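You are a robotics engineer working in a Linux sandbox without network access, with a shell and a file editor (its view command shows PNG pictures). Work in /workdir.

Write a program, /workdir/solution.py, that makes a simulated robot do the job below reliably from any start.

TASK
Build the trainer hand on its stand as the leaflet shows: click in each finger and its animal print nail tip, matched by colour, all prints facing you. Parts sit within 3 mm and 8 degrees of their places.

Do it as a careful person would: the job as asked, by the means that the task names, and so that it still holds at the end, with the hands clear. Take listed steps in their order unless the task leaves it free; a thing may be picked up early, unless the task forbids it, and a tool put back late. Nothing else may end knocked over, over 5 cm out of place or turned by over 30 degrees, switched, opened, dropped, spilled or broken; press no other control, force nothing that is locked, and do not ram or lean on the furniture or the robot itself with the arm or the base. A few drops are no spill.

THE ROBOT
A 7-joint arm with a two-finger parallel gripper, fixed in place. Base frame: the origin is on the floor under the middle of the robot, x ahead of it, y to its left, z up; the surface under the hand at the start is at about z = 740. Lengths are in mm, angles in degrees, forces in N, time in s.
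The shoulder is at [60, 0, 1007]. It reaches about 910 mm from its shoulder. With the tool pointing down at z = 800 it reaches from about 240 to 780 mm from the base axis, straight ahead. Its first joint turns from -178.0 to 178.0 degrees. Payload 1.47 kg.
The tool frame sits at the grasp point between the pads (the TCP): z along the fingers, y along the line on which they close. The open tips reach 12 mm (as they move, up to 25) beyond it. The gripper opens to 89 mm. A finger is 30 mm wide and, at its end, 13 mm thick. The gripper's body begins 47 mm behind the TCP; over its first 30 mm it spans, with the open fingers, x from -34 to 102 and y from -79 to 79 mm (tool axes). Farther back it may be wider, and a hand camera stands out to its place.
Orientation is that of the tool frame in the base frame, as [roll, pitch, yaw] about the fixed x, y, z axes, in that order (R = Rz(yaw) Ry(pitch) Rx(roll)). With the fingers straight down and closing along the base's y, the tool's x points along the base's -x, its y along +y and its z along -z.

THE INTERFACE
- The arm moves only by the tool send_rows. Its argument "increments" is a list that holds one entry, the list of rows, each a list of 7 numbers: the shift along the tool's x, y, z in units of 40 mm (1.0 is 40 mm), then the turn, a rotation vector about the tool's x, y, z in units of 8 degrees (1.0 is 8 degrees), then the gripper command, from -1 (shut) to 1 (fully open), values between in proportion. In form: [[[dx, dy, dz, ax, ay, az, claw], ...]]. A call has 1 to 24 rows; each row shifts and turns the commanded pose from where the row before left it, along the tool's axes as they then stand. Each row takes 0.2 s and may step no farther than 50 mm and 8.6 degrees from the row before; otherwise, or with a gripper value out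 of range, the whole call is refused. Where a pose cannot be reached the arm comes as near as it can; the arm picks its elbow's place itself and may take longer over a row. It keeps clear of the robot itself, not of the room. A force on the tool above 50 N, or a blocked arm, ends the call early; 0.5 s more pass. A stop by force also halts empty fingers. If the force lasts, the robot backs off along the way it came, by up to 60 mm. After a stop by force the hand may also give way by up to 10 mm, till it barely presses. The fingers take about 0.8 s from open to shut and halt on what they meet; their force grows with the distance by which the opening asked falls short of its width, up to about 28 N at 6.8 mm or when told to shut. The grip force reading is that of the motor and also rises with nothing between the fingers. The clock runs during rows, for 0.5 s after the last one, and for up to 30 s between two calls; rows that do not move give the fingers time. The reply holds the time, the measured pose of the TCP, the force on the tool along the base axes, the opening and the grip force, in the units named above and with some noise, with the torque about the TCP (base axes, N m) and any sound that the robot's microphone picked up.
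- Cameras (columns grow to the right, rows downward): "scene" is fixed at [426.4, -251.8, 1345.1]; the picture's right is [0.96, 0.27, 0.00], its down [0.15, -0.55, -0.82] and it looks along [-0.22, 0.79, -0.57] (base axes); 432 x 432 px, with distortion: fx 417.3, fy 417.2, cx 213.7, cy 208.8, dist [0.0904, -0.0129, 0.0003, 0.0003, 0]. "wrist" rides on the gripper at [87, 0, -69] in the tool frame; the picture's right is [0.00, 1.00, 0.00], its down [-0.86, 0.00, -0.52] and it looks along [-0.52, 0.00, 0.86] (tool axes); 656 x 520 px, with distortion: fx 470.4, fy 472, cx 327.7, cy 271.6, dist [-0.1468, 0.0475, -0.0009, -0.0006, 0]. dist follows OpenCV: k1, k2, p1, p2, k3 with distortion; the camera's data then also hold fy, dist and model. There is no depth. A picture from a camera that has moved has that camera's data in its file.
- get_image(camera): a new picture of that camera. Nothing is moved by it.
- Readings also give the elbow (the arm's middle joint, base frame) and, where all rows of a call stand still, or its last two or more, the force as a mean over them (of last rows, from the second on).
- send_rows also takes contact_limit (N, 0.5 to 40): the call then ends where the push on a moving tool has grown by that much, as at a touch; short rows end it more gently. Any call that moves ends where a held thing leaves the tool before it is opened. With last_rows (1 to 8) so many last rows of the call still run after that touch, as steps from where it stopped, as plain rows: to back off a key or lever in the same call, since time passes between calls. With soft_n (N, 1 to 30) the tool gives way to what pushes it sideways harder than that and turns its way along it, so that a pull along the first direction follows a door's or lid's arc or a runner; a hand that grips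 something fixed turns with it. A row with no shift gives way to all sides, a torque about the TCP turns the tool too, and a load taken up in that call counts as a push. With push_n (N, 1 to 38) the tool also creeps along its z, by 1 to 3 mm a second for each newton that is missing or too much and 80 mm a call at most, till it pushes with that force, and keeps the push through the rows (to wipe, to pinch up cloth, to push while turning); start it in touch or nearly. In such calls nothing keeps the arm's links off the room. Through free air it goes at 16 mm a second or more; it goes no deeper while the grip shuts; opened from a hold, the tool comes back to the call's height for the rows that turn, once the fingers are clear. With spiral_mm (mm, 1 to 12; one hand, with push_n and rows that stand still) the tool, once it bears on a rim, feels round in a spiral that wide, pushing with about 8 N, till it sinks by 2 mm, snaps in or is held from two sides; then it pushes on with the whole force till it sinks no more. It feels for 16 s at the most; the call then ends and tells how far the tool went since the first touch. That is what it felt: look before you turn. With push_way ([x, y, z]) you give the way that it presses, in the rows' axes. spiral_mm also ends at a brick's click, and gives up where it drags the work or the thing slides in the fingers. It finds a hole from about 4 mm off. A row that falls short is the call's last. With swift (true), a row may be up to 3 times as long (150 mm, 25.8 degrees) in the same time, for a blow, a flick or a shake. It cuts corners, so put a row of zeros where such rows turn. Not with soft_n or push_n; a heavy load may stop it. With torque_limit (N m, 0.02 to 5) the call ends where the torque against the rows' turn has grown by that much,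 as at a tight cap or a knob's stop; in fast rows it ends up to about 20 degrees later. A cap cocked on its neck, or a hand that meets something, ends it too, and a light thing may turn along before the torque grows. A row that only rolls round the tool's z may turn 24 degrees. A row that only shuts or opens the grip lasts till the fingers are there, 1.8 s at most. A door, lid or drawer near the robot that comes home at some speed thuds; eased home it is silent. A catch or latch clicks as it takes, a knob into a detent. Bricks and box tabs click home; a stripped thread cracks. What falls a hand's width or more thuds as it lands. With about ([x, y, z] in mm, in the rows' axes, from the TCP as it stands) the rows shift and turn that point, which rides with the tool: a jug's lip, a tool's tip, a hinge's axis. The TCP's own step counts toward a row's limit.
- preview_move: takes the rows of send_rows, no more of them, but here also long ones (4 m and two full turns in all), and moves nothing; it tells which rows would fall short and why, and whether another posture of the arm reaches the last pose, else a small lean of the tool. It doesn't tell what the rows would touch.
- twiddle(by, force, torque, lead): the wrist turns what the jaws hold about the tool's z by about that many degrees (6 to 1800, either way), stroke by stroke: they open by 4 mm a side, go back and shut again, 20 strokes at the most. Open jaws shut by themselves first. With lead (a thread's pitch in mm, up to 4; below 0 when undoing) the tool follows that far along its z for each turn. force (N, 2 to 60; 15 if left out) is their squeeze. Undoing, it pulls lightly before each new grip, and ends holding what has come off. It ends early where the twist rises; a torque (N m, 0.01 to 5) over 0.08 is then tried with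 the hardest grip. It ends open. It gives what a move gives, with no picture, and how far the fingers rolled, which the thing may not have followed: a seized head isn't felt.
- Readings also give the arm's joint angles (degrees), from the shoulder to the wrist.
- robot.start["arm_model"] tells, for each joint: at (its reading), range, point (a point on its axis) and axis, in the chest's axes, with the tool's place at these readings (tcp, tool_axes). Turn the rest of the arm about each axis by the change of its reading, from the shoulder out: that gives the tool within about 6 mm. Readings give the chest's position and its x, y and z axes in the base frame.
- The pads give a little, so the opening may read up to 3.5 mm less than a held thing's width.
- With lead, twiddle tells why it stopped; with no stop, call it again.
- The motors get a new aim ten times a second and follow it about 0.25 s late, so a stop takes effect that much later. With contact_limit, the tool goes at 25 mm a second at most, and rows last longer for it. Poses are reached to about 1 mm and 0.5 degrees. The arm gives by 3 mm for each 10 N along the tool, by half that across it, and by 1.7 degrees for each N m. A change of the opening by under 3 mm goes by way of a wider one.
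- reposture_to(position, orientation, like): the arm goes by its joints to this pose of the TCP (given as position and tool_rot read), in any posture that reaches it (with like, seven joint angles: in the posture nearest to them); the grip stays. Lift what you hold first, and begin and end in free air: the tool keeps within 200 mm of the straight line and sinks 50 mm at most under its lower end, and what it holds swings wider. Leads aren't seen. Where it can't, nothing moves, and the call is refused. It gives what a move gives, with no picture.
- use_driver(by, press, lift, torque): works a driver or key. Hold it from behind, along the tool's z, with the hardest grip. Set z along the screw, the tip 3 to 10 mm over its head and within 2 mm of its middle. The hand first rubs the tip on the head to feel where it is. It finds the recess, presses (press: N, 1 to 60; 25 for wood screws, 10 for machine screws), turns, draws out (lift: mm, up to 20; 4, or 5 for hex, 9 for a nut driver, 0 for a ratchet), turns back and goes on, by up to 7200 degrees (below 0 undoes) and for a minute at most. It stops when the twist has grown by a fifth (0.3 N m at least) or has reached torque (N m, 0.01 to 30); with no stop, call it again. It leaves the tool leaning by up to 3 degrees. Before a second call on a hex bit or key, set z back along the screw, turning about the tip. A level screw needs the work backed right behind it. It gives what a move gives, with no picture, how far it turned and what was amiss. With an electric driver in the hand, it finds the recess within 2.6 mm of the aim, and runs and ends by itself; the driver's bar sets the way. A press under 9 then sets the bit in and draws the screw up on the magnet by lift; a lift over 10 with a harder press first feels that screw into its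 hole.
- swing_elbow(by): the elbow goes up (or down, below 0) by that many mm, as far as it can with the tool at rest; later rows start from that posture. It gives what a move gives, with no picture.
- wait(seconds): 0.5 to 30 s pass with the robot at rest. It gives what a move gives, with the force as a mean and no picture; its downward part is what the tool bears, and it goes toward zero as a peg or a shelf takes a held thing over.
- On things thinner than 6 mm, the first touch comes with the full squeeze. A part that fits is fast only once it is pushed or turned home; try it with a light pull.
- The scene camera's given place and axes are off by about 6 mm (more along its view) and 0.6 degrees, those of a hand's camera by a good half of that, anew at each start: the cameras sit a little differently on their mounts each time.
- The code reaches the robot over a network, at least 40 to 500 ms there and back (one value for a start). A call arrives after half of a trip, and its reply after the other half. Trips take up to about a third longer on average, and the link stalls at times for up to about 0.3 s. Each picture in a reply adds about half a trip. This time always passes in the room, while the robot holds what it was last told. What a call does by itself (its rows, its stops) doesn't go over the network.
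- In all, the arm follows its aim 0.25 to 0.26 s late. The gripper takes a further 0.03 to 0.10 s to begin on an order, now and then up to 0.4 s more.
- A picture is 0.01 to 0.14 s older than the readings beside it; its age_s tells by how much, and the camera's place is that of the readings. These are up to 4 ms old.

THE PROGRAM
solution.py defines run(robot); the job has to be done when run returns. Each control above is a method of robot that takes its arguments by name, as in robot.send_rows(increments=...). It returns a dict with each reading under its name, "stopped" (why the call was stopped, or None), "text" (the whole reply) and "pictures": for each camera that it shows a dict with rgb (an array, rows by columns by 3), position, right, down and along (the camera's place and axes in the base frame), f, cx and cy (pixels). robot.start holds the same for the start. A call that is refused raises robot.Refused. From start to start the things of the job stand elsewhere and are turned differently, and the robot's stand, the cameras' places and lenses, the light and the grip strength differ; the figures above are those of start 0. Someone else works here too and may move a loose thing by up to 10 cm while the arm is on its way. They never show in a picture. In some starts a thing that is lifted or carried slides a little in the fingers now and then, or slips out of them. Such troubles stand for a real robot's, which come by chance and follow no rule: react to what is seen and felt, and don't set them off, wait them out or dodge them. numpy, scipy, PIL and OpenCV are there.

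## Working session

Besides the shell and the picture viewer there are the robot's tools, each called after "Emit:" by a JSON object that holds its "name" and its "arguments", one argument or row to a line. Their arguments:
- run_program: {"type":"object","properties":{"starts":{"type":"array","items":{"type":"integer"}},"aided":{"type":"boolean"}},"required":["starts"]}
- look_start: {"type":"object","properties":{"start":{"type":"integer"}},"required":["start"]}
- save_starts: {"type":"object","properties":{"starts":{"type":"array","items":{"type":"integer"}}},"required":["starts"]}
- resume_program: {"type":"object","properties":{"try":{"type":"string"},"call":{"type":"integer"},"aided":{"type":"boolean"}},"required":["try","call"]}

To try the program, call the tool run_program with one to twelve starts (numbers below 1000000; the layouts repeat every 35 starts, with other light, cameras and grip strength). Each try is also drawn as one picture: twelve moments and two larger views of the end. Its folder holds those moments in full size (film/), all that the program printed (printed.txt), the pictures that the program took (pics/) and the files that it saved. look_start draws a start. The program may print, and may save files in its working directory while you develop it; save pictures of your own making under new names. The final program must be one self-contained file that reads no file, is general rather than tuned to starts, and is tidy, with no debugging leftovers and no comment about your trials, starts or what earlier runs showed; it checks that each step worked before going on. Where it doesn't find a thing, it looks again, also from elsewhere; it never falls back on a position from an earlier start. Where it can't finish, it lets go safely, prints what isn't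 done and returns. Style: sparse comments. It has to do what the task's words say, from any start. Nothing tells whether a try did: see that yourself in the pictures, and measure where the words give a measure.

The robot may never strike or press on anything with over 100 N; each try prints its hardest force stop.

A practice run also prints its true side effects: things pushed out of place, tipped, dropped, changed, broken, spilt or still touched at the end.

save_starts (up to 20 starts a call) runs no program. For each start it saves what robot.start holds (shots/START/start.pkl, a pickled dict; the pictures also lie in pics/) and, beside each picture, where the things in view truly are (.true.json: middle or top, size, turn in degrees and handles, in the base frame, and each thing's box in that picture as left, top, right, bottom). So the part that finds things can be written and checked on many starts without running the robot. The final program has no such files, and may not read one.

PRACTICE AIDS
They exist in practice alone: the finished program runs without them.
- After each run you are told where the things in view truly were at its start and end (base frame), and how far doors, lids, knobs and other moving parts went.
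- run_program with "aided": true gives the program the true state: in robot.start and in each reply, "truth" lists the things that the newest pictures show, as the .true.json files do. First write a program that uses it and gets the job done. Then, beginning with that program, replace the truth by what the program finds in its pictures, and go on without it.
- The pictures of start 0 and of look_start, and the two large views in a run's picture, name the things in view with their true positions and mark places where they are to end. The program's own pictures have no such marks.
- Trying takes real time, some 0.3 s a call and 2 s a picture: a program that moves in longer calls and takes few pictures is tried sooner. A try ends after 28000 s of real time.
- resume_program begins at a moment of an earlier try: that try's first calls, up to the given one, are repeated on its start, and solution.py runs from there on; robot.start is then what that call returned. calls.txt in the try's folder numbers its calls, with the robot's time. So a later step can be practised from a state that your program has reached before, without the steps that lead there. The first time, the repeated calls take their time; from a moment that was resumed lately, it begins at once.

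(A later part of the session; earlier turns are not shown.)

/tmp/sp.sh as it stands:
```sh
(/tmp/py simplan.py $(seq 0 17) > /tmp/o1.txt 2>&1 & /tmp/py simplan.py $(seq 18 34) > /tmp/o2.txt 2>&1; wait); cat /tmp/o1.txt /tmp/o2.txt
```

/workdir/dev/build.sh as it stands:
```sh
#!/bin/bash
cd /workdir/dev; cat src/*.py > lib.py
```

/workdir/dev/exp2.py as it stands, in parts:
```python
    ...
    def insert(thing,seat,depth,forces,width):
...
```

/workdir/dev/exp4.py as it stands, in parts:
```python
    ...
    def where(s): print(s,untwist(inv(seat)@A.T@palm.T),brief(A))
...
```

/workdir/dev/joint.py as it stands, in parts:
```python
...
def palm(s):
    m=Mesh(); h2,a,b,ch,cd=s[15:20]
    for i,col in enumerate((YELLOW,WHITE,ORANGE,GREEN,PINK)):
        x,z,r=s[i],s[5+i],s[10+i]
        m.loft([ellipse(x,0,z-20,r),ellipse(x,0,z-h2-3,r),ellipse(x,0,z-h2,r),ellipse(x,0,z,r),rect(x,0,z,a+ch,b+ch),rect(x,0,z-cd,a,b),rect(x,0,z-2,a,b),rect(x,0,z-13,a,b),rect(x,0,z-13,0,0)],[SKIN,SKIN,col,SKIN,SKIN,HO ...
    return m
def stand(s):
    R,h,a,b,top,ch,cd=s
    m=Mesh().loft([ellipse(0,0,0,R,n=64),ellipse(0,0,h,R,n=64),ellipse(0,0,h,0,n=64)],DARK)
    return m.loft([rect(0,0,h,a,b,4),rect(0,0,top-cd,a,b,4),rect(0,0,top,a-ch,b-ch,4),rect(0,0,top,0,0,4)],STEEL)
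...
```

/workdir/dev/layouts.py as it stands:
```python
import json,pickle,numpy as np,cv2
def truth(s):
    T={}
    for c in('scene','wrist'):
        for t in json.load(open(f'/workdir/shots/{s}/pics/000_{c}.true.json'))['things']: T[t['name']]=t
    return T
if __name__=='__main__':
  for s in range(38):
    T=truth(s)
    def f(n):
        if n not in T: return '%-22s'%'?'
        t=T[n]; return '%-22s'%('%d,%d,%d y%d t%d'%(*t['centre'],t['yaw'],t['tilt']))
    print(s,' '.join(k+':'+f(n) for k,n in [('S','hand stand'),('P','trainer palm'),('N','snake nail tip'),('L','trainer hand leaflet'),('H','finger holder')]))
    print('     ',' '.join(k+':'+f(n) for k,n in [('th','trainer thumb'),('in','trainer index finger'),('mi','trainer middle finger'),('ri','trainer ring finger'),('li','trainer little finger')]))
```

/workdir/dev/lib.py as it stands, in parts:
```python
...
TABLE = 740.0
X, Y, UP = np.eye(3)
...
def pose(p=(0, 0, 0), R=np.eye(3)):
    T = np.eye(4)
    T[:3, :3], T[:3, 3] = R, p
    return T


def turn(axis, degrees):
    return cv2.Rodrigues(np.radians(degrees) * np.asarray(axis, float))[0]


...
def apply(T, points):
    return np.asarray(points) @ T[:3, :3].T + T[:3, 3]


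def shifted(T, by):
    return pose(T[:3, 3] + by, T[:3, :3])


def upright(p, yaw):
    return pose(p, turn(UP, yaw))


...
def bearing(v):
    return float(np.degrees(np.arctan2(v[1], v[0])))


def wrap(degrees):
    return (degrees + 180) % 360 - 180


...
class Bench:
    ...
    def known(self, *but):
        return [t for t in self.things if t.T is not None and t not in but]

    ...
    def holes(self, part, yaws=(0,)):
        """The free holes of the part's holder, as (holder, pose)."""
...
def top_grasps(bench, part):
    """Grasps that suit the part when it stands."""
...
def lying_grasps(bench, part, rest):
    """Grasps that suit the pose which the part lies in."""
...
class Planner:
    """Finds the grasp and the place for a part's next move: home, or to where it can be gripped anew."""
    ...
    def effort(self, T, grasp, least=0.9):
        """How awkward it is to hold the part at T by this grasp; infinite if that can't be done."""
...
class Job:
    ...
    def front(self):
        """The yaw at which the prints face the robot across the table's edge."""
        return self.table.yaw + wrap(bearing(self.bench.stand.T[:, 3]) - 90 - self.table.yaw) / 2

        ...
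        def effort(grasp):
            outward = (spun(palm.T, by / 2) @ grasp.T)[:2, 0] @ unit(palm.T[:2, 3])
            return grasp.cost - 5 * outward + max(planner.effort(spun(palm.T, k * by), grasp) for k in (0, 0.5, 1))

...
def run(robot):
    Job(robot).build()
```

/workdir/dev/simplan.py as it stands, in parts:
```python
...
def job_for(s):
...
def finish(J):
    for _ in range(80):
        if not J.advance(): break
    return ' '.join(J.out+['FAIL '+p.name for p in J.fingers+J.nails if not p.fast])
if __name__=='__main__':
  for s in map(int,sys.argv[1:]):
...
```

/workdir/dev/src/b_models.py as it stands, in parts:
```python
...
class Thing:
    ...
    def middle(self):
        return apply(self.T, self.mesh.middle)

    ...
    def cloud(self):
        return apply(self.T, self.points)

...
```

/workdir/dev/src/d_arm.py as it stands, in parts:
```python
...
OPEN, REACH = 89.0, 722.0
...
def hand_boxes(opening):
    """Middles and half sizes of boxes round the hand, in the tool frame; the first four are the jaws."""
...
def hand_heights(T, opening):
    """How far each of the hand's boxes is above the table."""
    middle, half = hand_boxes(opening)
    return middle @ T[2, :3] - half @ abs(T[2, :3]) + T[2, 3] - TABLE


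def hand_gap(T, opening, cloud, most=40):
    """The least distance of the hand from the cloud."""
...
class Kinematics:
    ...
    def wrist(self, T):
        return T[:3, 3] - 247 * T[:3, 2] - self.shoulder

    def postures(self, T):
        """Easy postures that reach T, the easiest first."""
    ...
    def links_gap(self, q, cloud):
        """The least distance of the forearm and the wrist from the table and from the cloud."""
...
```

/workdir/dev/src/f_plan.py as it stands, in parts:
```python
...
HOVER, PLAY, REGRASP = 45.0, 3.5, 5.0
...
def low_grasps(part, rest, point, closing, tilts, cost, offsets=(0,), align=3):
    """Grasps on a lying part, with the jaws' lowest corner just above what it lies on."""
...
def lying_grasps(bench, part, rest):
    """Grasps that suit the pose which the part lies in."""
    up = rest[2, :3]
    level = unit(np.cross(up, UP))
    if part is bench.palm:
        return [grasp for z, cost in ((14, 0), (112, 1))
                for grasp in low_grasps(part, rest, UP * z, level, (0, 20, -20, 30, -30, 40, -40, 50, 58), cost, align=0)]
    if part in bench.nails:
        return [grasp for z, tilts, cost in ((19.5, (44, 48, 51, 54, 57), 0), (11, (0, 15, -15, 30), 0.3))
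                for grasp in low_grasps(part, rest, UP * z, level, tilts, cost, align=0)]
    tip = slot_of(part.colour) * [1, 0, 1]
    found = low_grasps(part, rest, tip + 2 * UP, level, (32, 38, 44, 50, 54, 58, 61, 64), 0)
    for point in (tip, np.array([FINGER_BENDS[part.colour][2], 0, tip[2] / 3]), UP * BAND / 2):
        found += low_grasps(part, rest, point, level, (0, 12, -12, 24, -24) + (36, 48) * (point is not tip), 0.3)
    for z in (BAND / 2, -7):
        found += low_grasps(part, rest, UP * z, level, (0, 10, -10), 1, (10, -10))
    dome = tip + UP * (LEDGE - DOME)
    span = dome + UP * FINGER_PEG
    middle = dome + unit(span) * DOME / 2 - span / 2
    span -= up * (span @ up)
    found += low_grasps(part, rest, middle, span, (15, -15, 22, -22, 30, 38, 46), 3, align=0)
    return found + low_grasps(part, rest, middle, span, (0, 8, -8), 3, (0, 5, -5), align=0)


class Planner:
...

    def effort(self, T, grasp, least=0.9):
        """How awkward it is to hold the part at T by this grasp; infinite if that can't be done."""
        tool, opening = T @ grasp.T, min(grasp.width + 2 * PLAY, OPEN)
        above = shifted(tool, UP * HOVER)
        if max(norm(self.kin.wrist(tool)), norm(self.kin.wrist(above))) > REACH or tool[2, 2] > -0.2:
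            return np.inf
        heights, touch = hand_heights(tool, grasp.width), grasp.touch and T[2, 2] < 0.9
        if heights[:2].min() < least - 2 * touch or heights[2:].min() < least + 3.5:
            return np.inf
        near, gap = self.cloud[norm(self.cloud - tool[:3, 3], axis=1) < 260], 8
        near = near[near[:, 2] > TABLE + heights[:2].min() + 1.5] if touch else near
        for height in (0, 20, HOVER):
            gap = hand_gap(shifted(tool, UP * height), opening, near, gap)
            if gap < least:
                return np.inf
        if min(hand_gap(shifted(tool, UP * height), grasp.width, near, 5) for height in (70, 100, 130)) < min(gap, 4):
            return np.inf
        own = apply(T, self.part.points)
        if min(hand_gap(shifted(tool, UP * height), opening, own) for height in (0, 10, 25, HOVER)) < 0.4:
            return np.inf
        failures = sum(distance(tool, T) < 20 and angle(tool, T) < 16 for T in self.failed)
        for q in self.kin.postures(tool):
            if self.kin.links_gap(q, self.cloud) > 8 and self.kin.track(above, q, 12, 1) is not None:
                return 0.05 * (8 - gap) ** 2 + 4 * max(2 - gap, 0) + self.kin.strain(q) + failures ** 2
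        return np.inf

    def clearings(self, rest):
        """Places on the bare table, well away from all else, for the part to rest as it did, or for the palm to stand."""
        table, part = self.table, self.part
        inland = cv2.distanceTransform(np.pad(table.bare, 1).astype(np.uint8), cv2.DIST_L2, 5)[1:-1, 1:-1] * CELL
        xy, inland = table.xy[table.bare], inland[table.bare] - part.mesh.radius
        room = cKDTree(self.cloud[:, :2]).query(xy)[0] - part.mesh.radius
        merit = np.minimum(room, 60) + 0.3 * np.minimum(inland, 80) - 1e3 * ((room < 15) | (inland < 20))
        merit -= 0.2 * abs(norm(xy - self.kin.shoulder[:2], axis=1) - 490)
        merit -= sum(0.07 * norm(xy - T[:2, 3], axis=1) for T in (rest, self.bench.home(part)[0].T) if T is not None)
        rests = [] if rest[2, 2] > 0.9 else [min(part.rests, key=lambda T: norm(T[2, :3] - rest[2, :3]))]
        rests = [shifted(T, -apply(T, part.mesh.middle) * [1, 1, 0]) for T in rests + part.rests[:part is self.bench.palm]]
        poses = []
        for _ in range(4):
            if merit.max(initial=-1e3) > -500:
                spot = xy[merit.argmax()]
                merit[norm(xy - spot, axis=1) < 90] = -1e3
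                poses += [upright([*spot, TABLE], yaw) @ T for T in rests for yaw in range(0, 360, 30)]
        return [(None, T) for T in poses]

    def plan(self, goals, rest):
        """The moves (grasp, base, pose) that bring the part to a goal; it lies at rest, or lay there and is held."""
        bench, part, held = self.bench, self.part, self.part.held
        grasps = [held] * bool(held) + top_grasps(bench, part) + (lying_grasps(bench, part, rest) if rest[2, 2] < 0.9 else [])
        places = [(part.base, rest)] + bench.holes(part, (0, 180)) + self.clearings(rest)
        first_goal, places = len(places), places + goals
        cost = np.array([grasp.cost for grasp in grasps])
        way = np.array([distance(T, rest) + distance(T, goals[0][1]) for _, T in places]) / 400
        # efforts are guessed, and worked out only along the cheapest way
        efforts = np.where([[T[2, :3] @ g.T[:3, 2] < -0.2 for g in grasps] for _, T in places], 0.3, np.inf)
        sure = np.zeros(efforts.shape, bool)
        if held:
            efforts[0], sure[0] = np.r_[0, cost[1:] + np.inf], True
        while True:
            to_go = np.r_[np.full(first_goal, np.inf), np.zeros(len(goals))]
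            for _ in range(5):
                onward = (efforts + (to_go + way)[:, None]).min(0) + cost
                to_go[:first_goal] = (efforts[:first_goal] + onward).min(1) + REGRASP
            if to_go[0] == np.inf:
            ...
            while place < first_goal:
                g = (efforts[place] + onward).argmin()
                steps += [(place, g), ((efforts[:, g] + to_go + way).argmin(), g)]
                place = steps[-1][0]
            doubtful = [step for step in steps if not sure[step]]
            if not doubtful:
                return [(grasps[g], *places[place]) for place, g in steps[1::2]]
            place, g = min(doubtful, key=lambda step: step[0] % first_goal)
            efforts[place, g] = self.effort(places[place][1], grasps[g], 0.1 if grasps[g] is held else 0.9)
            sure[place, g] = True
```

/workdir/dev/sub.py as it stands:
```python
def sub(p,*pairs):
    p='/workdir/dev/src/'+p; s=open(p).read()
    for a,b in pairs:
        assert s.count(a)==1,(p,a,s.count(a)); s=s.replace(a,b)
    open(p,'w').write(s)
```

```bash
cd /workdir/dev; cat > /tmp/d4.py <<'E'
from simplan import *
import collections
def why(P,T,g,least=0.9):
    tool=T@g.T; above=shifted(tool,UP*HOVER); k=P.kin; opening=min(g.width+7,89)
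    if tool[2,2]>-.2: return 'up'
    r=max(norm(k.wrist(tool)),norm(k.wrist(above)))
    if r>REACH: return 'reach'
    h=hand_heights(tool,g.width); touch=g.touch and T[2,2]<.9
    if h[:2].min()<least-2*touch: return 'jawlow'
    if h[2:].min()<least+3.5: return 'low%d'%h.argmin()
    for t in P.bench.known(P.part)+[None]:
        c=t.cloud if t else P.bench.room
        for hh in (0,20,45):
            if hand_gap(shifted(tool,UP*hh),opening,c,8)<least:
                m,hf=hand_boxes(opening); Q=(c-tool[:3,3]-UP*hh)@tool[:3,:3]
                return 'hit %s b%d'%(t.name[:8] if t else 'room',np.argmin([norm(np.maximum(abs(Q-a)-b,0),axis=1).min() for a,b in zip(m,hf)]))
    own=apply(T,P.part.points)
    if min(hand_gap(shifted(tool,UP*hh),opening,own) for hh in (0,10,25,HOVER))<.4: return 'self'
    Q=k.postures(tool)
    if not Q: return 'noposture'
    if max(k.links_gap(q,P.cloud) for q in Q)<=8: return 'links'
    return 'ok' if P.effort(T,g)<99 else 'above'
def tau(g): return round(np.degrees(np.arccos(-g.T[2,2])))
C=lambda it:dict(collections.Counter(it))
if __name__=='__main__':
  for s,c in [(1,1),(3,0),(5,4),(6,1),(7,0),(7,4),(12,1),(31,1),(32,0)]:
    J=job_for(s); B,tab,kin=J.bench,J.table,J.arm.kin
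    B.stand.put(upright(B.stand.T[:3,3],J.front())); B.palm.put(B.stand.T@pose([0,0,18]),B.stand)
    p=B.fingers[c]; P=Planner(B,tab,kin,p,[]); G=lying_grasps(B,p,p.T); goal=B.palm.T@pose(SOCKETS[c])
    print(s,p.name,len(G),'up',p.T[2,:3],'start',C(why(P,p.T,g) for g in G))
    print('   ok at start',sorted(tau(g) for g in G if why(P,p.T,g)=='ok'))
    print('   goal',C(why(P,goal,g) for g in G), sorted(tau(g) for g in G if why(P,goal,g)=='ok'))
    print('   top', C(why(P,goal,g) for g in top_grasps(B,p) if g.square))
    for h,T in B.holes(p,(0,180)):
        print('   hole r%d'%norm((T[:3,3]-kin.shoulder)[:2]),C(why(P,T,g) for g in G if why(P,p.T,g)=='ok'), C(why(P,T,g) for g in top_grasps(B,p)).get('ok'))
E
/tmp/py /tmp/d4.py
```

```text
1 index finger 110 up [ 0.12  0.99 -0.05] start {'hit palm b4': 3, 'hit stand b3': 1, 'hit stand b1': 20, 'hit stand b0': 20, 'hit ring fin b7': 2, 'reach': 6, 'hit palm b10': 2, 'hit palm b7': 7, 'hit ring fin b8': 1, 'hit palm b6': 2, 'hit palm b8': 13, 'hit little f b1': 7, 'hit stand b10': 1, 'hit little f b0': 2, 'hit ring fin b6': 5, 'ok': 16, 'hit stand b8': 1, 'hit ring fin b4': 1}
   ok at start [81, 83, 83, 83, 93, 93, 93, 93, 93, 93, 102, 102, 103, 103, 104, 104]
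   goal {'noposture': 4, 'ok': 6, 'up': 92, 'hit palm b0': 6, 'hit palm b1': 2} [29, 32, 35, 39, 43, 49]
   top {'ok': 32}
   hole r705 {'up': 16} 54
   hole r705 {'up': 16} 40
   hole r668 {'up': 16} 56
   hole r668 {'up': 16} 74
   hole r653 {'up': 16} 80
   hole r653 {'up': 16} 66
3 thumb 110 up [ 0.13  0.99 -0.08] start {'ok': 87, 'reach': 9, 'hit ring fin b7': 5, 'hit finger h b10': 1, 'hit ring fin b8': 7, 'hit ring fin b10': 1}
   ok at start [53, 54, 57, 63, 63, 64, 71, 71, 73, 73, 74, 74, 83, 83, 84, 84, 84, 84, 85, 85, 85, 85, 86, 86, 86, 86, 91, 91, 92, 92, 93, 93, 93, 93, 93, 93, 95, 95, 95, 95, 95, 95, 95, 95, 95, 95, 95, 95, 95, 95, 95, 95, 95, 95, 95, 95, 96, 96, 96, 96, 96, 96, 97, 97, 98, 98, 99, 100, 100, 103, 104, 105, 105, 105, 105, 105, 106, 106, 116, 116, 119, 119, 125, 127, 133, 139, 144]
   goal {'reach': 9, 'noposture': 2, 'ok': 5, 'up': 92, 'hit palm b0': 2} [31, 34, 37, 41, 45]
   top {'ok': 32}
   hole r632 {'reach': 12, 'up': 75} 58
   hole r632 {'low8': 4, 'up': 75, 'hit palm b7': 1, 'jawlow': 6, 'low6': 1} 50
   hole r608 {'reach': 12, 'up': 75} 49
   hole r608 {'low8': 4, 'up': 75, 'hit stand b7': 1, 'jawlow': 6, 'low6': 1} 56
   hole r601 {'reach': 12, 'up': 75} 70
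   hole r601 {'low8': 4, 'up': 75, 'hit stand b10': 1, 'jawlow': 6, 'low6': 1} 51
5 little finger 110 up [-0.05  1.    0.  ] start {'hit finger h b1': 43, 'reach': 27, 'hit finger h b0': 40}
   ok at start []
   goal {'ok': 12, 'up': 90, 'hit palm b1': 5, 'hit palm b0': 3} [26, 29, 32, 36, 40, 46, 52, 58, 66, 66, 78, 78]
   top {'ok': 32}
   hole r697 {} 34
   hole r697 {} 40
   hole r651 {} 46
   hole r651 {} 46
6 index finger 110 up [ 0.16  0.98 -0.06] start {'reach': 63, 'hit ring fin b7': 2, 'hit finger h b3': 6, 'hit little f b4': 1, 'hit little f b5': 1, 'hit finger h b0': 18, 'hit finger h b1': 19}
   ok at start []
   goal {'reach': 16, 'noposture': 1, 'above': 1, 'up': 92} []
   top {'ok': 32}
   hole r741 {} 24
   hole r741 {} 14
   hole r685 {} 48
   hole r685 {} 57
7 thumb 110 up [ 0.16  0.98 -0.1 ] start {'reach': 12, 'ok': 86, 'hit finger h b2': 6, 'noposture': 2, 'hit palm b8': 1, 'hit middle f b10': 1, 'hit middle f b7': 2}
   ok at start [74, 74, 74, 74, 84, 84, 85, 85, 85, 85, 85, 85, 86, 86, 87, 87, 87, 87, 87, 88, 90, 91, 91, 93, 93, 94, 94, 94, 94, 94, 94, 95, 95, 95, 95, 95, 95, 95, 95, 95, 95, 95, 95, 95, 95, 95, 95, 95, 95, 95, 95, 97, 97, 97, 97, 97, 97, 98, 98, 99, 99, 104, 104, 105, 105, 105, 105, 105, 106, 106, 106, 106, 107, 107, 116, 116, 117, 117, 119, 119, 126, 126, 127, 133, 134, 136]
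   goal {'reach': 9, 'hit palm b0': 3, 'noposture': 1, 'ok': 5, 'up': 92} [32, 34, 37, 41, 45]
   top {'ok': 32}
   hole r632 {'up': 82, 'reach': 4} 58
   hole r632 {'up': 82, 'low8': 1, 'low10': 1, 'jawlow': 2} 50
   hole r608 {'up': 82, 'reach': 4} 49
   hole r608 {'up': 82, 'low8': 1, 'low10': 1, 'jawlow': 2} 56
   hole r601 {'up': 82, 'reach': 4} 68
   hole r601 {'up': 82, 'low8': 1, 'low10': 1, 'jawlow': 2} 51
7 little finger 110 up [-0.1   0.99 -0.03] start {'reach': 53, 'ok': 48, 'links': 2, 'hit finger h b10': 3, 'hit middle f b7': 3, 'hit middle f b6': 1}
   ok at start [86, 86, 88, 89, 89, 90, 90, 91, 91, 91, 91, 91, 91, 92, 92, 92, 92, 92, 92, 92, 92, 92, 92, 92, 92, 101, 101, 101, 101, 101, 101, 102, 102, 103, 103, 103, 103, 104, 104, 114, 114, 114, 114, 116, 116, 124, 130, 136]
   goal {'noposture': 2, 'above': 1, 'ok': 5, 'up': 92, 'reach': 6, 'hit palm b1': 4} [28, 31, 34, 38, 42]
   top {'ok': 32}
   hole r632 {'up': 48} 52
   hole r632 {'up': 48} 58
   hole r608 {'up': 48} 56
   hole r608 {'up': 48} 49
   hole r601 {'up': 48} 51
   hole r601 {'up': 48} 66
12 index finger 110 up [ 0.14  0.99 -0.05] start {'reach': 16, 'ok': 45, 'hit ring fin b10': 2, 'hit ring fin b7': 3, 'hit finger h b10': 2, 'hit finger h b6': 1, 'hit ring fin b8': 4, 'hit room b8': 3, 'hit ring fin b6': 3, 'hit ring fin b5': 2, 'hit finger h b3': 1, 'hit finger h b0': 10, 'hit finger h b1': 11, 'hit middle f b8': 5, 'hit middle f b10': 1, 'hit middle f b7': 1}
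   ok at start [69, 69, 69, 81, 81, 81, 81, 81, 83, 83, 83, 83, 91, 91, 92, 92, 92, 93, 93, 93, 93, 93, 93, 93, 93, 93, 93, 93, 93, 93, 93, 93, 93, 93, 94, 103, 103, 103, 105, 105, 105, 105, 117, 117, 125]
   goal {'ok': 10, 'up': 92, 'hit palm b0': 6, 'hit palm b1': 2} [29, 32, 35, 39, 43, 49, 55, 61, 69, 69]
   top {'ok': 32}
   hole r585 {'up': 42, 'reach': 3} 86
   hole r585 {'up': 42, 'low8': 1, 'jawlow': 2} 58
   hole r559 {'up': 42, 'reach': 3} 58
   hole r559 {'up': 42, 'low8': 1, 'jawlow': 2} 92
   hole r551 {'up': 42, 'reach': 3} 92
   hole r551 {'up': 42, 'low8': 1, 'jawlow': 2} 72
31 index finger 110 up [ 0.11  0.99 -0.03] start {'hit finger h b0': 48, 'hit finger h b1': 51, 'hit ring fin b4': 3, 'hit ring fin b5': 2, 'hit middle f b8': 1, 'reach': 5}
   ok at start []
   goal {'ok': 10, 'up': 92, 'hit palm b0': 6, 'hit palm b1': 2} [28, 31, 34, 38, 42, 48, 54, 60, 68, 68]
   top {'ok': 32}
   hole r662 {} 72
   hole r662 {} 52
   hole r616 {} 58
   hole r616 {} 86
   hole r598 {} 86
   hole r598 {} 66
32 thumb 110 up [-0.13  0.98 -0.17] start {'reach': 25, 'ok': 82, 'links': 1, 'hit ring fin b7': 1, 'hit ring fin b6': 1}
   ok at start [89, 89, 90, 90, 90, 90, 91, 91, 91, 91, 94, 95, 95, 97, 97, 98, 98, 98, 98, 98, 98, 100, 100, 100, 100, 100, 100, 100, 100, 100, 100, 100, 100, 100, 100, 100, 100, 100, 100, 100, 100, 101, 101, 101, 101, 101, 101, 102, 102, 103, 103, 109, 109, 109, 109, 110, 110, 110, 110, 111, 111, 111, 111, 112, 112, 121, 121, 121, 121, 124, 124, 130, 130, 132, 137, 138, 138, 144, 149, 153, 156, 158]
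   goal {'reach': 14, 'noposture': 1, 'above': 1, 'up': 94} []
   top {'ok': 32}
   hole r728 {'up': 82} 8
   hole r728 {'up': 82} 8
   hole r708 {'up': 82} 33
   hole r708 {'up': 82} 46
   hole r701 {'up': 82} 56
   hole r701 {'up': 82} 48
```

```bash
cd /workdir/dev; cat sub.py; cat > /tmp/d5.py <<'E'
import sys; sys.path.insert(0,'/tmp')
from d4 import *
for s,c in [(5,4),(6,1),(31,1),(1,1),(16,0),(16,1),(20,0),(20,1),(15,4),(29,4),(4,0)]:
    J=job_for(s); B,tab,kin=J.bench,J.table,J.arm.kin
    p=B.fingers[c]; H=B.finger_holder
    L=apply(inv(H.T),p.cloud); ax=inv(H.T)[:3,:3]@p.T[:3,2]
    gaps={t.name[:8]:round(float(cKDTree(t.cloud[:,:2]).query(p.cloud[:,:2])[0].min())) for t in B.known(p) if t not in B.nails}
    print(s,p.name,'in holder frame x',L[:,0].min().round(),L[:,0].max().round(),'y',L[:,1].min().round(),L[:,1].max().round(),'axis',round(bearing(ax)),'r',round(norm((p.middle-kin.shoulder)[:2])),'rel',round(wrap(bearing(p.T[:,2])-bearing(p.middle-kin.shoulder))),{k:v for k,v in gaps.items() if v<40})
    P=Planner(B,tab,kin,p,[]); G=lying_grasps(B,p,p.T)
    print('   ',[(tau(g),round(g.width),why(P,p.T,g)) for g in G if g.width>40])
E
/tmp/py /tmp/d5.py
```

```text
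def sub(p,*pairs):
    p='/workdir/dev/src/'+p; s=open(p).read()
    for a,b in pairs:
        assert s.count(a)==1,(p,a,s.count(a)); s=s.replace(a,b)
    open(p,'w').write(s)
5 little finger in holder frame x -11.0 53.0 y 23.0 46.0 axis -18 r 673 rel -132 {'finger h': 0, 'middle f': 39, 'ring fin': 36, 'index fi': 14}
    [(88, 65, 'hit finger h b0'), (92, 65, 'reach'), (87, 65, 'hit finger h b0'), (93, 65, 'reach'), (86, 65, 'hit finger h b0'), (85, 65, 'hit finger h b0'), (84, 65, 'hit finger h b0'), (92, 65, 'reach'), (88, 65, 'hit finger h b1'), (93, 65, 'reach'), (87, 65, 'hit finger h b1'), (94, 65, 'reach'), (95, 65, 'reach'), (96, 65, 'reach'), (90, 65, 'hit finger h b0'), (90, 65, 'hit finger h b0'), (90, 65, 'hit finger h b0'), (89, 65, 'hit finger h b0'), (89, 65, 'hit finger h b0'), (89, 65, 'hit finger h b0'), (91, 65, 'hit finger h b0'), (91, 65, 'hit finger h b0'), (91, 65, 'hit finger h b0'), (90, 65, 'hit finger h b1'), (90, 65, 'hit finger h b1'), (90, 65, 'hit finger h b0'), (91, 65, 'hit finger h b1'), (91, 65, 'hit finger h b1'), (91, 65, 'hit finger h b0'), (89, 65, 'hit finger h b1'), (89, 65, 'hit finger h b1'), (89, 65, 'hit finger h b0')]
6 index finger in holder frame x 3.0 77.0 y 36.0 75.0 axis 162 r 740 rel 53 {'finger h': 12, 'ring fin': 30}
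    [(94, 79, 'reach'), (92, 79, 'hit finger h b1'), (95, 79, 'reach'), (92, 79, 'hit finger h b1'), (95, 79, 'reach'), (95, 79, 'reach'), (95, 79, 'reach'), (92, 79, 'hit finger h b0'), (94, 79, 'reach'), (92, 79, 'hit finger h b0'), (95, 79, 'reach'), (91, 79, 'hit finger h b0'), (90, 79, 'hit finger h b0'), (90, 79, 'hit finger h b0'), (93, 79, 'reach'), (93, 79, 'reach'), (93, 79, 'reach'), (94, 79, 'reach'), (94, 79, 'reach'), (94, 79, 'reach'), (93, 79, 'hit finger h b1'), (93, 79, 'hit finger h b1'), (93, 79, 'hit finger h b1'), (93, 79, 'reach'), (93, 79, 'reach'), (93, 79, 'reach'), (93, 79, 'hit finger h b0'), (93, 79, 'hit finger h b0'), (93, 79, 'hit finger h b0'), (94, 79, 'reach'), (94, 79, 'reach'), (94, 79, 'reach')]
31 index finger in holder frame x -9.0 67.0 y 28.0 61.0 axis -158 r 645 rel 90 {'finger h': 4, 'middle f': 38}
    [(93, 79, 'hit finger h b0'), (91, 79, 'hit finger h b0'), (93, 79, 'reach'), (90, 79, 'hit finger h b0'), (94, 79, 'reach'), (94, 79, 'reach'), (94, 79, 'reach'), (91, 79, 'hit finger h b1'), (93, 79, 'hit finger h b1'), (90, 79, 'hit finger h b1'), (93, 79, 'reach'), (90, 79, 'hit finger h b1'), (89, 79, 'hit finger h b1'), (89, 79, 'hit finger h b1'), (92, 79, 'hit finger h b0'), (92, 79, 'hit finger h b0'), (92, 79, 'hit finger h b0'), (92, 79, 'hit finger h b0'), (92, 79, 'hit finger h b0'), (92, 79, 'hit finger h b0'), (91, 79, 'hit finger h b0'), (91, 79, 'hit finger h b0'), (91, 79, 'hit finger h b0'), (92, 79, 'hit finger h b1'), (92, 79, 'hit finger h b1'), (92, 79, 'hit finger h b1'), (91, 79, 'hit finger h b1'), (91, 79, 'hit finger h b1'), (91, 79, 'hit finger h b1'), (92, 79, 'hit finger h b1'), (92, 79, 'hit finger h b1'), (92, 79, 'hit finger h b1')]
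1 index finger in holder frame x 85.0 115.0 y -130.0 -52.0 axis -98 r 550 rel 157 {'stand': 2, 'finger h': 28, 'little f': 8}
    [(94, 79, 'hit stand b0'), (92, 79, 'hit stand b0'), (94, 79, 'hit stand b0'), (91, 79, 'hit stand b0'), (94, 79, 'hit stand b0'), (94, 79, 'hit stand b0'), (95, 79, 'hit stand b0'), (92, 79, 'hit stand b1'), (94, 79, 'hit stand b1'), (91, 79, 'hit stand b1'), (94, 79, 'hit stand b1'), (90, 79, 'hit stand b1'), (90, 79, 'hit stand b1'), (89, 79, 'hit stand b1'), (93, 79, 'hit stand b0'), (93, 79, 'hit stand b0'), (93, 79, 'hit stand b0'), (93, 79, 'hit stand b0'), (93, 79, 'hit stand b0'), (93, 79, 'hit stand b0'), (92, 79, 'hit stand b0'), (92, 79, 'hit stand b0'), (92, 79, 'hit stand b0'), (93, 79, 'hit stand b1'), (93, 79, 'hit stand b1'), (93, 79, 'hit stand b1'), (92, 79, 'hit stand b1'), (92, 79, 'hit stand b1'), (92, 79, 'hit stand b1'), (93, 79, 'hit stand b1'), (93, 79, 'hit stand b1'), (93, 79, 'hit stand b1')]
16 thumb in holder frame x 5.0 59.0 y -75.0 -31.0 axis 153 r 658 rel 51 {'stand': 38, 'finger h': 7, 'little f': 28}
    [(97, 65, 'hit finger h b0'), (92, 65, 'hit finger h b0'), (98, 65, 'reach'), (91, 65, 'hit finger h b0'), (99, 65, 'reach'), (100, 65, 'reach'), (100, 65, 'reach'), (92, 65, 'hit finger h b1'), (97, 65, 'hit finger h b1'), (91, 65, 'hit finger h b1'), (98, 65, 'reach'), (90, 65, 'hit finger h b1'), (88, 65, 'hit finger h b1'), (87, 65, 'hit finger h b1'), (95, 65, 'hit finger h b0'), (95, 65, 'hit finger h b0'), (95, 65, 'hit finger h b0'), (96, 65, 'hit finger h b0'), (96, 65, 'hit finger h b0'), (96, 65, 'hit finger h b0'), (94, 65, 'hit finger h b0'), (94, 65, 'hit finger h b0'), (94, 65, 'hit finger h b0'), (95, 65, 'hit finger h b1'), (95, 65, 'hit finger h b1'), (95, 65, 'hit finger h b1'), (94, 65, 'hit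 finger h b1'), (94, 65, 'hit finger h b1'), (94, 65, 'hit finger h b1'), (96, 65, 'hit finger h b1'), (96, 65, 'hit finger h b1'), (96, 65, 'hit finger h b1')]
16 index finger in holder frame x -161.0 -84.0 y -68.0 -38.0 axis 19 r 707 rel -95 {'finger h': 14, 'little f': 28}
    [(92, 79, 'ok'), (90, 79, 'reach'), (93, 79, 'hit finger h b0'), (90, 79, 'reach'), (93, 79, 'hit finger h b0'), (94, 79, 'hit finger h b0'), (94, 79, 'ok'), (90, 79, 'reach'), (92, 79, 'ok'), (90, 79, 'reach'), (93, 79, 'hit finger h b1'), (89, 79, 'reach'), (89, 79, 'reach'), (88, 79, 'reach'), (91, 79, 'hit finger h b0'), (91, 79, 'ok'), (91, 79, 'hit finger h b0'), (92, 79, 'hit finger h b0'), (92, 79, 'ok'), (92, 79, 'hit finger h b0'), (91, 79, 'reach'), (91, 79, 'reach'), (91, 79, 'reach'), (91, 79, 'hit finger h b1'), (91, 79, 'hit finger h b1'), (91, 79, 'ok'), (91, 79, 'reach'), (91, 79, 'reach'), (91, 79, 'reach'), (92, 79, 'hit finger h b1'), (92, 79, 'hit finger h b1'), (92, 79, 'ok')]
20 thumb in holder frame x 132.0 196.0 y -32.0 -5.0 axis -169 r 632 rel 109 {'finger h': 20, 'ring fin': 36}
    [(99, 65, 'hit ring fin b4'), (94, 65, 'ok'), (100, 65, 'reach'), (92, 65, 'ok'), (100, 65, 'reach'), (101, 65, 'reach'), (102, 65, 'reach'), (94, 65, 'ok'), (99, 65, 'hit ring fin b5'), (92, 65, 'ok'), (100, 65, 'reach'), (91, 65, 'ok'), (89, 65, 'ok'), (87, 65, 'ok'), (96, 65, 'hit ring fin b4'), (96, 65, 'hit ring fin b4'), (96, 65, 'hit ring fin b4'), (98, 65, 'hit ring fin b4'), (98, 65, 'hit ring fin b4'), (98, 65, 'hit ring fin b4'), (95, 65, 'hit ring fin b4'), (95, 65, 'hit ring fin b4'), (95, 65, 'ok'), (96, 65, 'hit ring fin b5'), (96, 65, 'hit ring fin b5'), (96, 65, 'hit ring fin b5'), (95, 65, 'hit ring fin b5'), (95, 65, 'ok'), (95, 65, 'hit ring fin b5'), (98, 65, 'hit ring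 fin b5'), (98, 65, 'hit ring fin b5'), (98, 65, 'hit ring fin b5')]
20 index finger in holder frame x 8.0 72.0 y 48.0 102.0 axis 145 r 721 rel 52 {'finger h': 24}
    [(94, 79, 'reach'), (92, 79, 'hit middle f b8'), (95, 79, 'reach'), (92, 79, 'hit middle f b8'), (95, 79, 'reach'), (95, 79, 'reach'), (95, 79, 'reach'), (92, 79, 'hit ring fin b4'), (94, 79, 'reach'), (92, 79, 'hit ring fin b4'), (95, 79, 'reach'), (91, 79, 'hit middle f b10'), (90, 79, 'hit middle f b10'), (90, 79, 'hit finger h b2'), (93, 79, 'reach'), (93, 79, 'reach'), (93, 79, 'hit finger h b1'), (94, 79, 'reach'), (94, 79, 'reach'), (94, 79, 'reach'), (93, 79, 'hit middle f b8'), (93, 79, 'hit middle f b8'), (93, 79, 'hit finger h b1'), (93, 79, 'reach'), (93, 79, 'hit finger h b0'), (93, 79, 'reach'), (93, 79, 'hit ring fin b4'), (93, 79, 'hit finger h b0'), (93, 79, 'hit ring fin b4'), (94, 79, 'reach'), (94, 79, 'reach'), (94, 79, 'reach')]
15 little finger in holder frame x -17.0 43.0 y 137.0 173.0 axis -164 r 818 rel 91 {}
    [(92, 65, 'reach'), (96, 65, 'reach'), (91, 65, 'reach'), (97, 65, 'reach'), (90, 65, 'reach'), (89, 65, 'reach'), (88, 65, 'reach'), (96, 65, 'reach'), (92, 65, 'reach'), (97, 65, 'reach'), (91, 65, 'reach'), (98, 65, 'ok'), (98, 65, 'ok'), (99, 65, 'ok'), (95, 65, 'reach'), (95, 65, 'reach'), (95, 65, 'reach'), (94, 65, 'reach'), (94, 65, 'reach'), (94, 65, 'reach'), (96, 65, 'reach'), (96, 65, 'reach'), (96, 65, 'reach'), (95, 65, 'reach'), (95, 65, 'reach'), (95, 65, 'reach'), (96, 65, 'reach'), (96, 65, 'reach'), (96, 65, 'reach'), (94, 65, 'reach'), (94, 65, 'reach'), (94, 65, 'reach')]
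29 little finger in holder frame x -80.0 -32.0 y 35.0 87.0 axis -57 r 790 rel -164 {'finger h': 11, 'middle f': 25}
    [(91, 65, 'reach'), (95, 65, 'reach'), (90, 65, 'reach'), (96, 65, 'reach'), (89, 65, 'reach'), (88, 65, 'reach'), (86, 65, 'reach'), (95, 65, 'reach'), (91, 65, 'reach'), (96, 65, 'reach'), (90, 65, 'reach'), (97, 65, 'reach'), (97, 65, 'reach'), (98, 65, 'reach'), (93, 65, 'reach'), (93, 65, 'reach'), (93, 65, 'reach'), (92, 65, 'reach'), (92, 65, 'reach'), (92, 65, 'reach'), (94, 65, 'reach'), (94, 65, 'reach'), (94, 65, 'reach'), (93, 65, 'reach'), (93, 65, 'reach'), (93, 65, 'reach'), (94, 65, 'reach'), (94, 65, 'reach'), (94, 65, 'reach'), (92, 65, 'reach'), (92, 65, 'reach'), (92, 65, 'reach')]
4 thumb in holder frame x -116.0 -54.0 y 72.0 103.0 axis -4 r 810 rel -118 {'little f': 12}
    [(98, 65, 'reach'), (93, 65, 'reach'), (99, 65, 'reach'), (92, 65, 'reach'), (100, 65, 'hit middle f b7'), (101, 65, 'hit middle f b6'), (101, 65, 'hit middle f b4'), (93, 65, 'reach'), (98, 65, 'reach'), (92, 65, 'reach'), (99, 65, 'reach'), (90, 65, 'reach'), (89, 65, 'reach'), (87, 65, 'reach'), (96, 65, 'reach'), (96, 65, 'reach'), (96, 65, 'reach'), (97, 65, 'reach'), (97, 65, 'reach'), (97, 65, 'reach'), (94, 65, 'reach'), (94, 65, 'reach'), (94, 65, 'reach'), (96, 65, 'reach'), (96, 65, 'reach'), (96, 65, 'reach'), (94, 65, 'reach'), (94, 65, 'reach'), (94, 65, 'reach'), (97, 65, 'reach'), (97, 65, 'reach'), (97, 65, 'reach')]
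```

```bash
cd /workdir/dev; cat > /tmp/e.py <<'E'
from sub import sub
sub('f_plan.py',
("""    found += low_grasps(part, rest, middle, span, (15, -15, 22, -22, 30, 38, 46), 3, align=0)
    return found + low_grasps(part, rest, middle, span, (0, 8, -8), 3, (0, 5, -5), align=0)
""","""    found += low_grasps(part, rest, middle, span, (22, -22, 30, -30, 38, -38, 46, -46), 3, align=0)
    for swing in (0, 7, -7, 13, -13):
        room = 10.5 - norm(span) / 2 * np.sin(np.radians(abs(swing)))
        found += low_grasps(part, rest, middle, turn(up, swing) @ span, (0, 7, -7, 14, -14), 3 + abs(swing) / 5,
                            (0, room / 2, -room / 2, room, -room)[:5 if swing else 5], 0)
    return found
"""),
("""        rests = [] if rest[2, 2] > 0.9 else [min(part.rests, key=lambda T: norm(T[2, :3] - rest[2, :3]))]
        rests = [shifted(T, -apply(T, part.mesh.middle) * [1, 1, 0]) for T in rests + part.rests[:part is self.bench.palm]]
""","""        rests = [rest] * int(rest[2, 2] < 0.9) + part.rests[:part is self.bench.palm]
        rests = [shifted(T, -np.r_[apply(T, part.mesh.middle)[:2], apply(T, part.mesh.V)[:, 2].min()]) for T in rests]
"""),
("""        tool, opening = T @ grasp.T, min(grasp.width + 2 * PLAY, OPEN)
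        above = shifted(tool, UP * HOVER)
        if max(norm(self.kin.wrist(tool)), norm(self.kin.wrist(above))) > REACH or tool[2, 2] > -0.2:
            return np.inf
        heights, touch = hand_heights(tool, grasp.width), grasp.touch and T[2, 2] < 0.9
        if heights[:2].min() < least - 2 * touch or heights[2:].min() < least + 3.5:
            return np.inf
""","""        if not self.in_reach(T, grasp, least):
            return np.inf
        tool, opening = T @ grasp.T, min(grasp.width + 2 * PLAY, OPEN)
        above, heights, touch = shifted(tool, UP * HOVER), hand_heights(tool, grasp.width), grasp.touch and T[2, 2] < 0.9
"""),
("""    def effort(self, T, grasp, least=0.9):
""","""    def in_reach(self, T, grasp, least=0.9):
        \"\"\"For one or many poses of the part: the tool points down, clears the table and is not too far away.\"\"\"
        tool = T @ grasp.T
        wrist, heights = self.kin.wrist(tool), hand_heights(tool, grasp.width)
        near = np.maximum(norm(wrist, axis=-1), norm(wrist + UP * HOVER, axis=-1)) < REACH
        tips = heights[..., :2].min(-1) > least - 2 * (grasp.touch & (T[..., 2, 2] < 0.9))
        return near & tips & (heights[..., 2:].min(-1) > least + 3.5) & (tool[..., 2, 2] < -0.2)

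    def effort(self, T, grasp, least=0.9):
"""),
("""        efforts = np.where([[T[2, :3] @ g.T[:3, 2] < -0.2 for g in grasps] for _, T in places], 0.3, np.inf)
""","""        poses, least = np.array([T for _, T in places]), [0.1 if grasp is held else 0.9 for grasp in grasps]
        efforts = np.where([self.in_reach(poses, *args) for args in zip(grasps, least)], 0.3, np.inf).T
"""),
("grasps[g], 0.1 if grasps[g] is held else 0.9)","grasps[g], least[g])"))
sub('d_arm.py',
("    return middle @ T[2, :3] - half @ abs(T[2, :3]) + T[2, 3] - TABLE","    return T[..., 2, :3] @ middle.T - abs(T[..., 2, :3]) @ half.T + T[..., 2, 3:] - TABLE"),
("        return T[:3, 3] - 247 * T[:3, 2] - self.shoulder","        return T[..., :3, 3] - 247 * T[..., :3, 2] - self.shoulder"))
E
/tmp/py /tmp/e.py && ./build.sh && cat > /tmp/pf.py <<'E'
from simplan import *
import cProfile,pstats
cProfile.run("print(finish(job_for(16)))",'/tmp/prof'); pstats.Stats('/tmp/prof').sort_stats('cumtime').print_stats(18)
E
/tmp/py /tmp/pf.py | cut -c1-150
```

```text
th:S95/0 th:H41/1 in:S91/0 in:H37/1 in:.30/4 !0 li:S103/0 li:.27/0 !0
Mon Dec 21 12:02:47 2026    /tmp/prof

         9955384 function calls (9946436 primitive calls) in 39.209 seconds

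   Ordered by: cumulative time
   List reduced from 410 to 18 due to restriction <18>

   ncalls  tottime  percall  cumtime  percall filename:lineno(function)
        1    0.000    0.000   39.209   39.209 {built-in method builtins.exec}
        1    0.000    0.000   39.209   39.209 <string>:1(<module>)
        1    0.000    0.000   37.830   37.830 /workdir/dev/simplan.py:55(finish)
       36    0.001    0.000   37.829    1.051 /workdir/dev/lib.py:1680(advance)
       57    0.011    0.000   37.184    0.652 /workdir/dev/lib.py:1603(moves)
       55    0.658    0.012   35.725    0.650 /workdir/dev/lib.py:1281(plan)
     1697    0.747    0.000   20.702    0.012 /workdir/dev/lib.py:1239(effort)
       35    0.003    0.000   18.996    0.543 /workdir/dev/lib.py:1619(step)
        3    0.000    0.000   18.827    6.276 /workdir/dev/lib.py:1629(shut_in)
       54    0.000    0.000   18.824    0.349 {built-in method builtins.next}
       28    0.002    0.000   18.824    0.672 /workdir/dev/lib.py:1636(<genexpr>)
17598/13972    4.537    0.000    9.817    0.001 /workdir/dev/lib.py:1140(grasp_at)
     8995    4.380    0.000    9.792    0.001 /workdir/dev/lib.py:640(hand_gap)
       28    0.007    0.000    8.994    0.321 /workdir/dev/lib.py:1196(lying_grasps)
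      336    0.378    0.001    8.977    0.027 /workdir/dev/lib.py:1160(low_grasps)
     1675    1.252    0.001    7.615    0.005 /workdir/dev/lib.py:674(track)
   622385    6.370    0.000    6.370    0.000 {method 'reduce' of 'numpy.ufunc' objects}
      810    0.037    0.000    6.232    0.008 /workdir/dev/lib.py:696(postures)
```

```bash
cd /workdir/dev; sed -i 's/(0, room \/ 2, -room \/ 2, room, -room)\[:5 if swing else 5\], 0)/(0, room \/ 2, -room \/ 2, room, -room), 0)/' src/f_plan.py; ./build.sh; timeout 570 bash /tmp/sp.sh
```

```text
0 th:S73/0 th:.43/2 !0 in:S93/0 in:.43/1 !0 li:.48/0 !0 17s
1 th:S97/0 th:.47/2 !0 in:S93/0 in:.49/0 !0 li:.50/1 !0 17s
2 th:S95/0 th:H37/2 in:S94/0 in:H33/0 li:S114/0 li:.28/1 !0 mi:.30/4 !1 23s
3 th:S57/0 th:.45/2 !0 in:S94/0 in:.40/0 !0 li:S91/0 li:.41/0 !0 22s
4 in:S105/0 in:H35/1 li:S74/1 li:H36/1 ? FAIL thumb FAIL leopard nail tip 25s
5 th:S97/0 th:.47/2 !0 li:SE90/10 li:.58/0 !0 17s
6 th:.15/8 in:SE94/6 in:H35/1 20s
7 th:S95/0 th:.37/2 !0 in:.41/1 !0 li:S124/0 li:.42/0 !0 17s
8 th:.36/2 !0 in:S125/1 in:.55/0 !0 li:S70/1 li:.61/0 !0 17s
9 th:.53/3 !0 in:SE93/4 in:.55/0 !0 li:S93/0 li:.61/0 !0 18s
10 th:S129/1 th:.47/2 !0 in:S117/1 in:.55/0 !0 li:.61/0 !0 20s
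11 th:S129/1 th:.39/2 !0 in:S125/1 in:.39/1 !0 li:.42/1 !0 24s
12 th:.67/3 !0 in:S69/1 in:.61/0 !0 li:S127/1 li:.60/0 !0 17s
13 th:S129/1 th:.47/2 !0 in:S69/0 in:.61/0 !0 li:SE93/4 li:.61/0 !0 23s
14 th:.43/3 !0 li:.43/1 !0 15s
15 in:S129/1 in:H30/1 li:SE98/6 li:.31/0 !0 th:S130/0 th:H34/1 46s
16 th:S95/0 th:H41/1 in:S91/0 in:H37/1 in:.30/4 !0 li:S103/0 li:.27/0 !0 51s
17 th:.42/2 !0 in:S130/1 in:.60/0 !0 li:SE91/3 li:.60/0 !0 23s
18 in:S117/1 in:H39/1 li:S81/0 li:.29/0 !0 th:S97/0 th:H39/1 30s
19 th:.47/1 !0 in:S125/0 in:.49/0 !0 li:SE94/3 li:.49/1 !0 22s
20 th:S128/0 th:.42/2 !0 in:S117/1 in:.39/0 !0 li:S74/1 li:.36/0 !0 25s
21 th:S129/0 th:.43/2 !0 in:SE92/5 in:.39/0 !0 li:S105/1 li:.43/0 !0 21s
22 th:S76/1 th:.47/2 !0 in:S105/0 in:.55/0 !0 li:.61/1 !0 18s
23 th:S118/0 th:.36/2 !0 in:SE94/3 in:.32/0 !0 li:S103/3 li:.35/0 !0 21s
24 th:S131/0 th:.45/2 !0 in:SE90/12 in:.43/0 !0 li:S70/1 li:.43/0 !0 21s
25 th:S129/0 th:.47/2 !0 in:SE94/3 in:.43/0 !0 li:S93/0 li:.49/0 !0 21s
26 th:.51/7 !0 in:.59/0 !0 li:.68/1 !0 14s
27 th:S129/0 th:.47/2 !0 in:S125/0 in:.43/0 !0 li:S93/0 li:.43/0 !0 21s
28 th:S108/1 th:.36/2 !0 in:S93/0 in:.32/0 !0 li:S93/1 li:.35/0 !0 25s
29 in:S93/0 in:H39/1 in:.30/4 !0 mi:.15/3 th:S97/0 th:H53/1 !1 ? FAIL little finger FAIL cheetah nail tip 32s
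30 th:.61/2 !0 in:.69/1 !0 li:.78/1 !0 17s
31 th:.46/2 !0 in:SE92/7 in:.60/1 !0 li:.59/1 !0 le:.12/4 ch:.12/3 sn:.12/4 ti:.12/3 30s
32 th:S132/0 th:H36/1 in:S126/1 in:.33/0 !0 li:S95/1 li:.34/0 !0 23s
33 th:S129/0 th:.47/2 !0 in:.55/1 !0 li:.61/1 !0 20s
34 th:S66/1 th:.39/2 !0 in:SE94/3 in:.35/0 !0 17s
```

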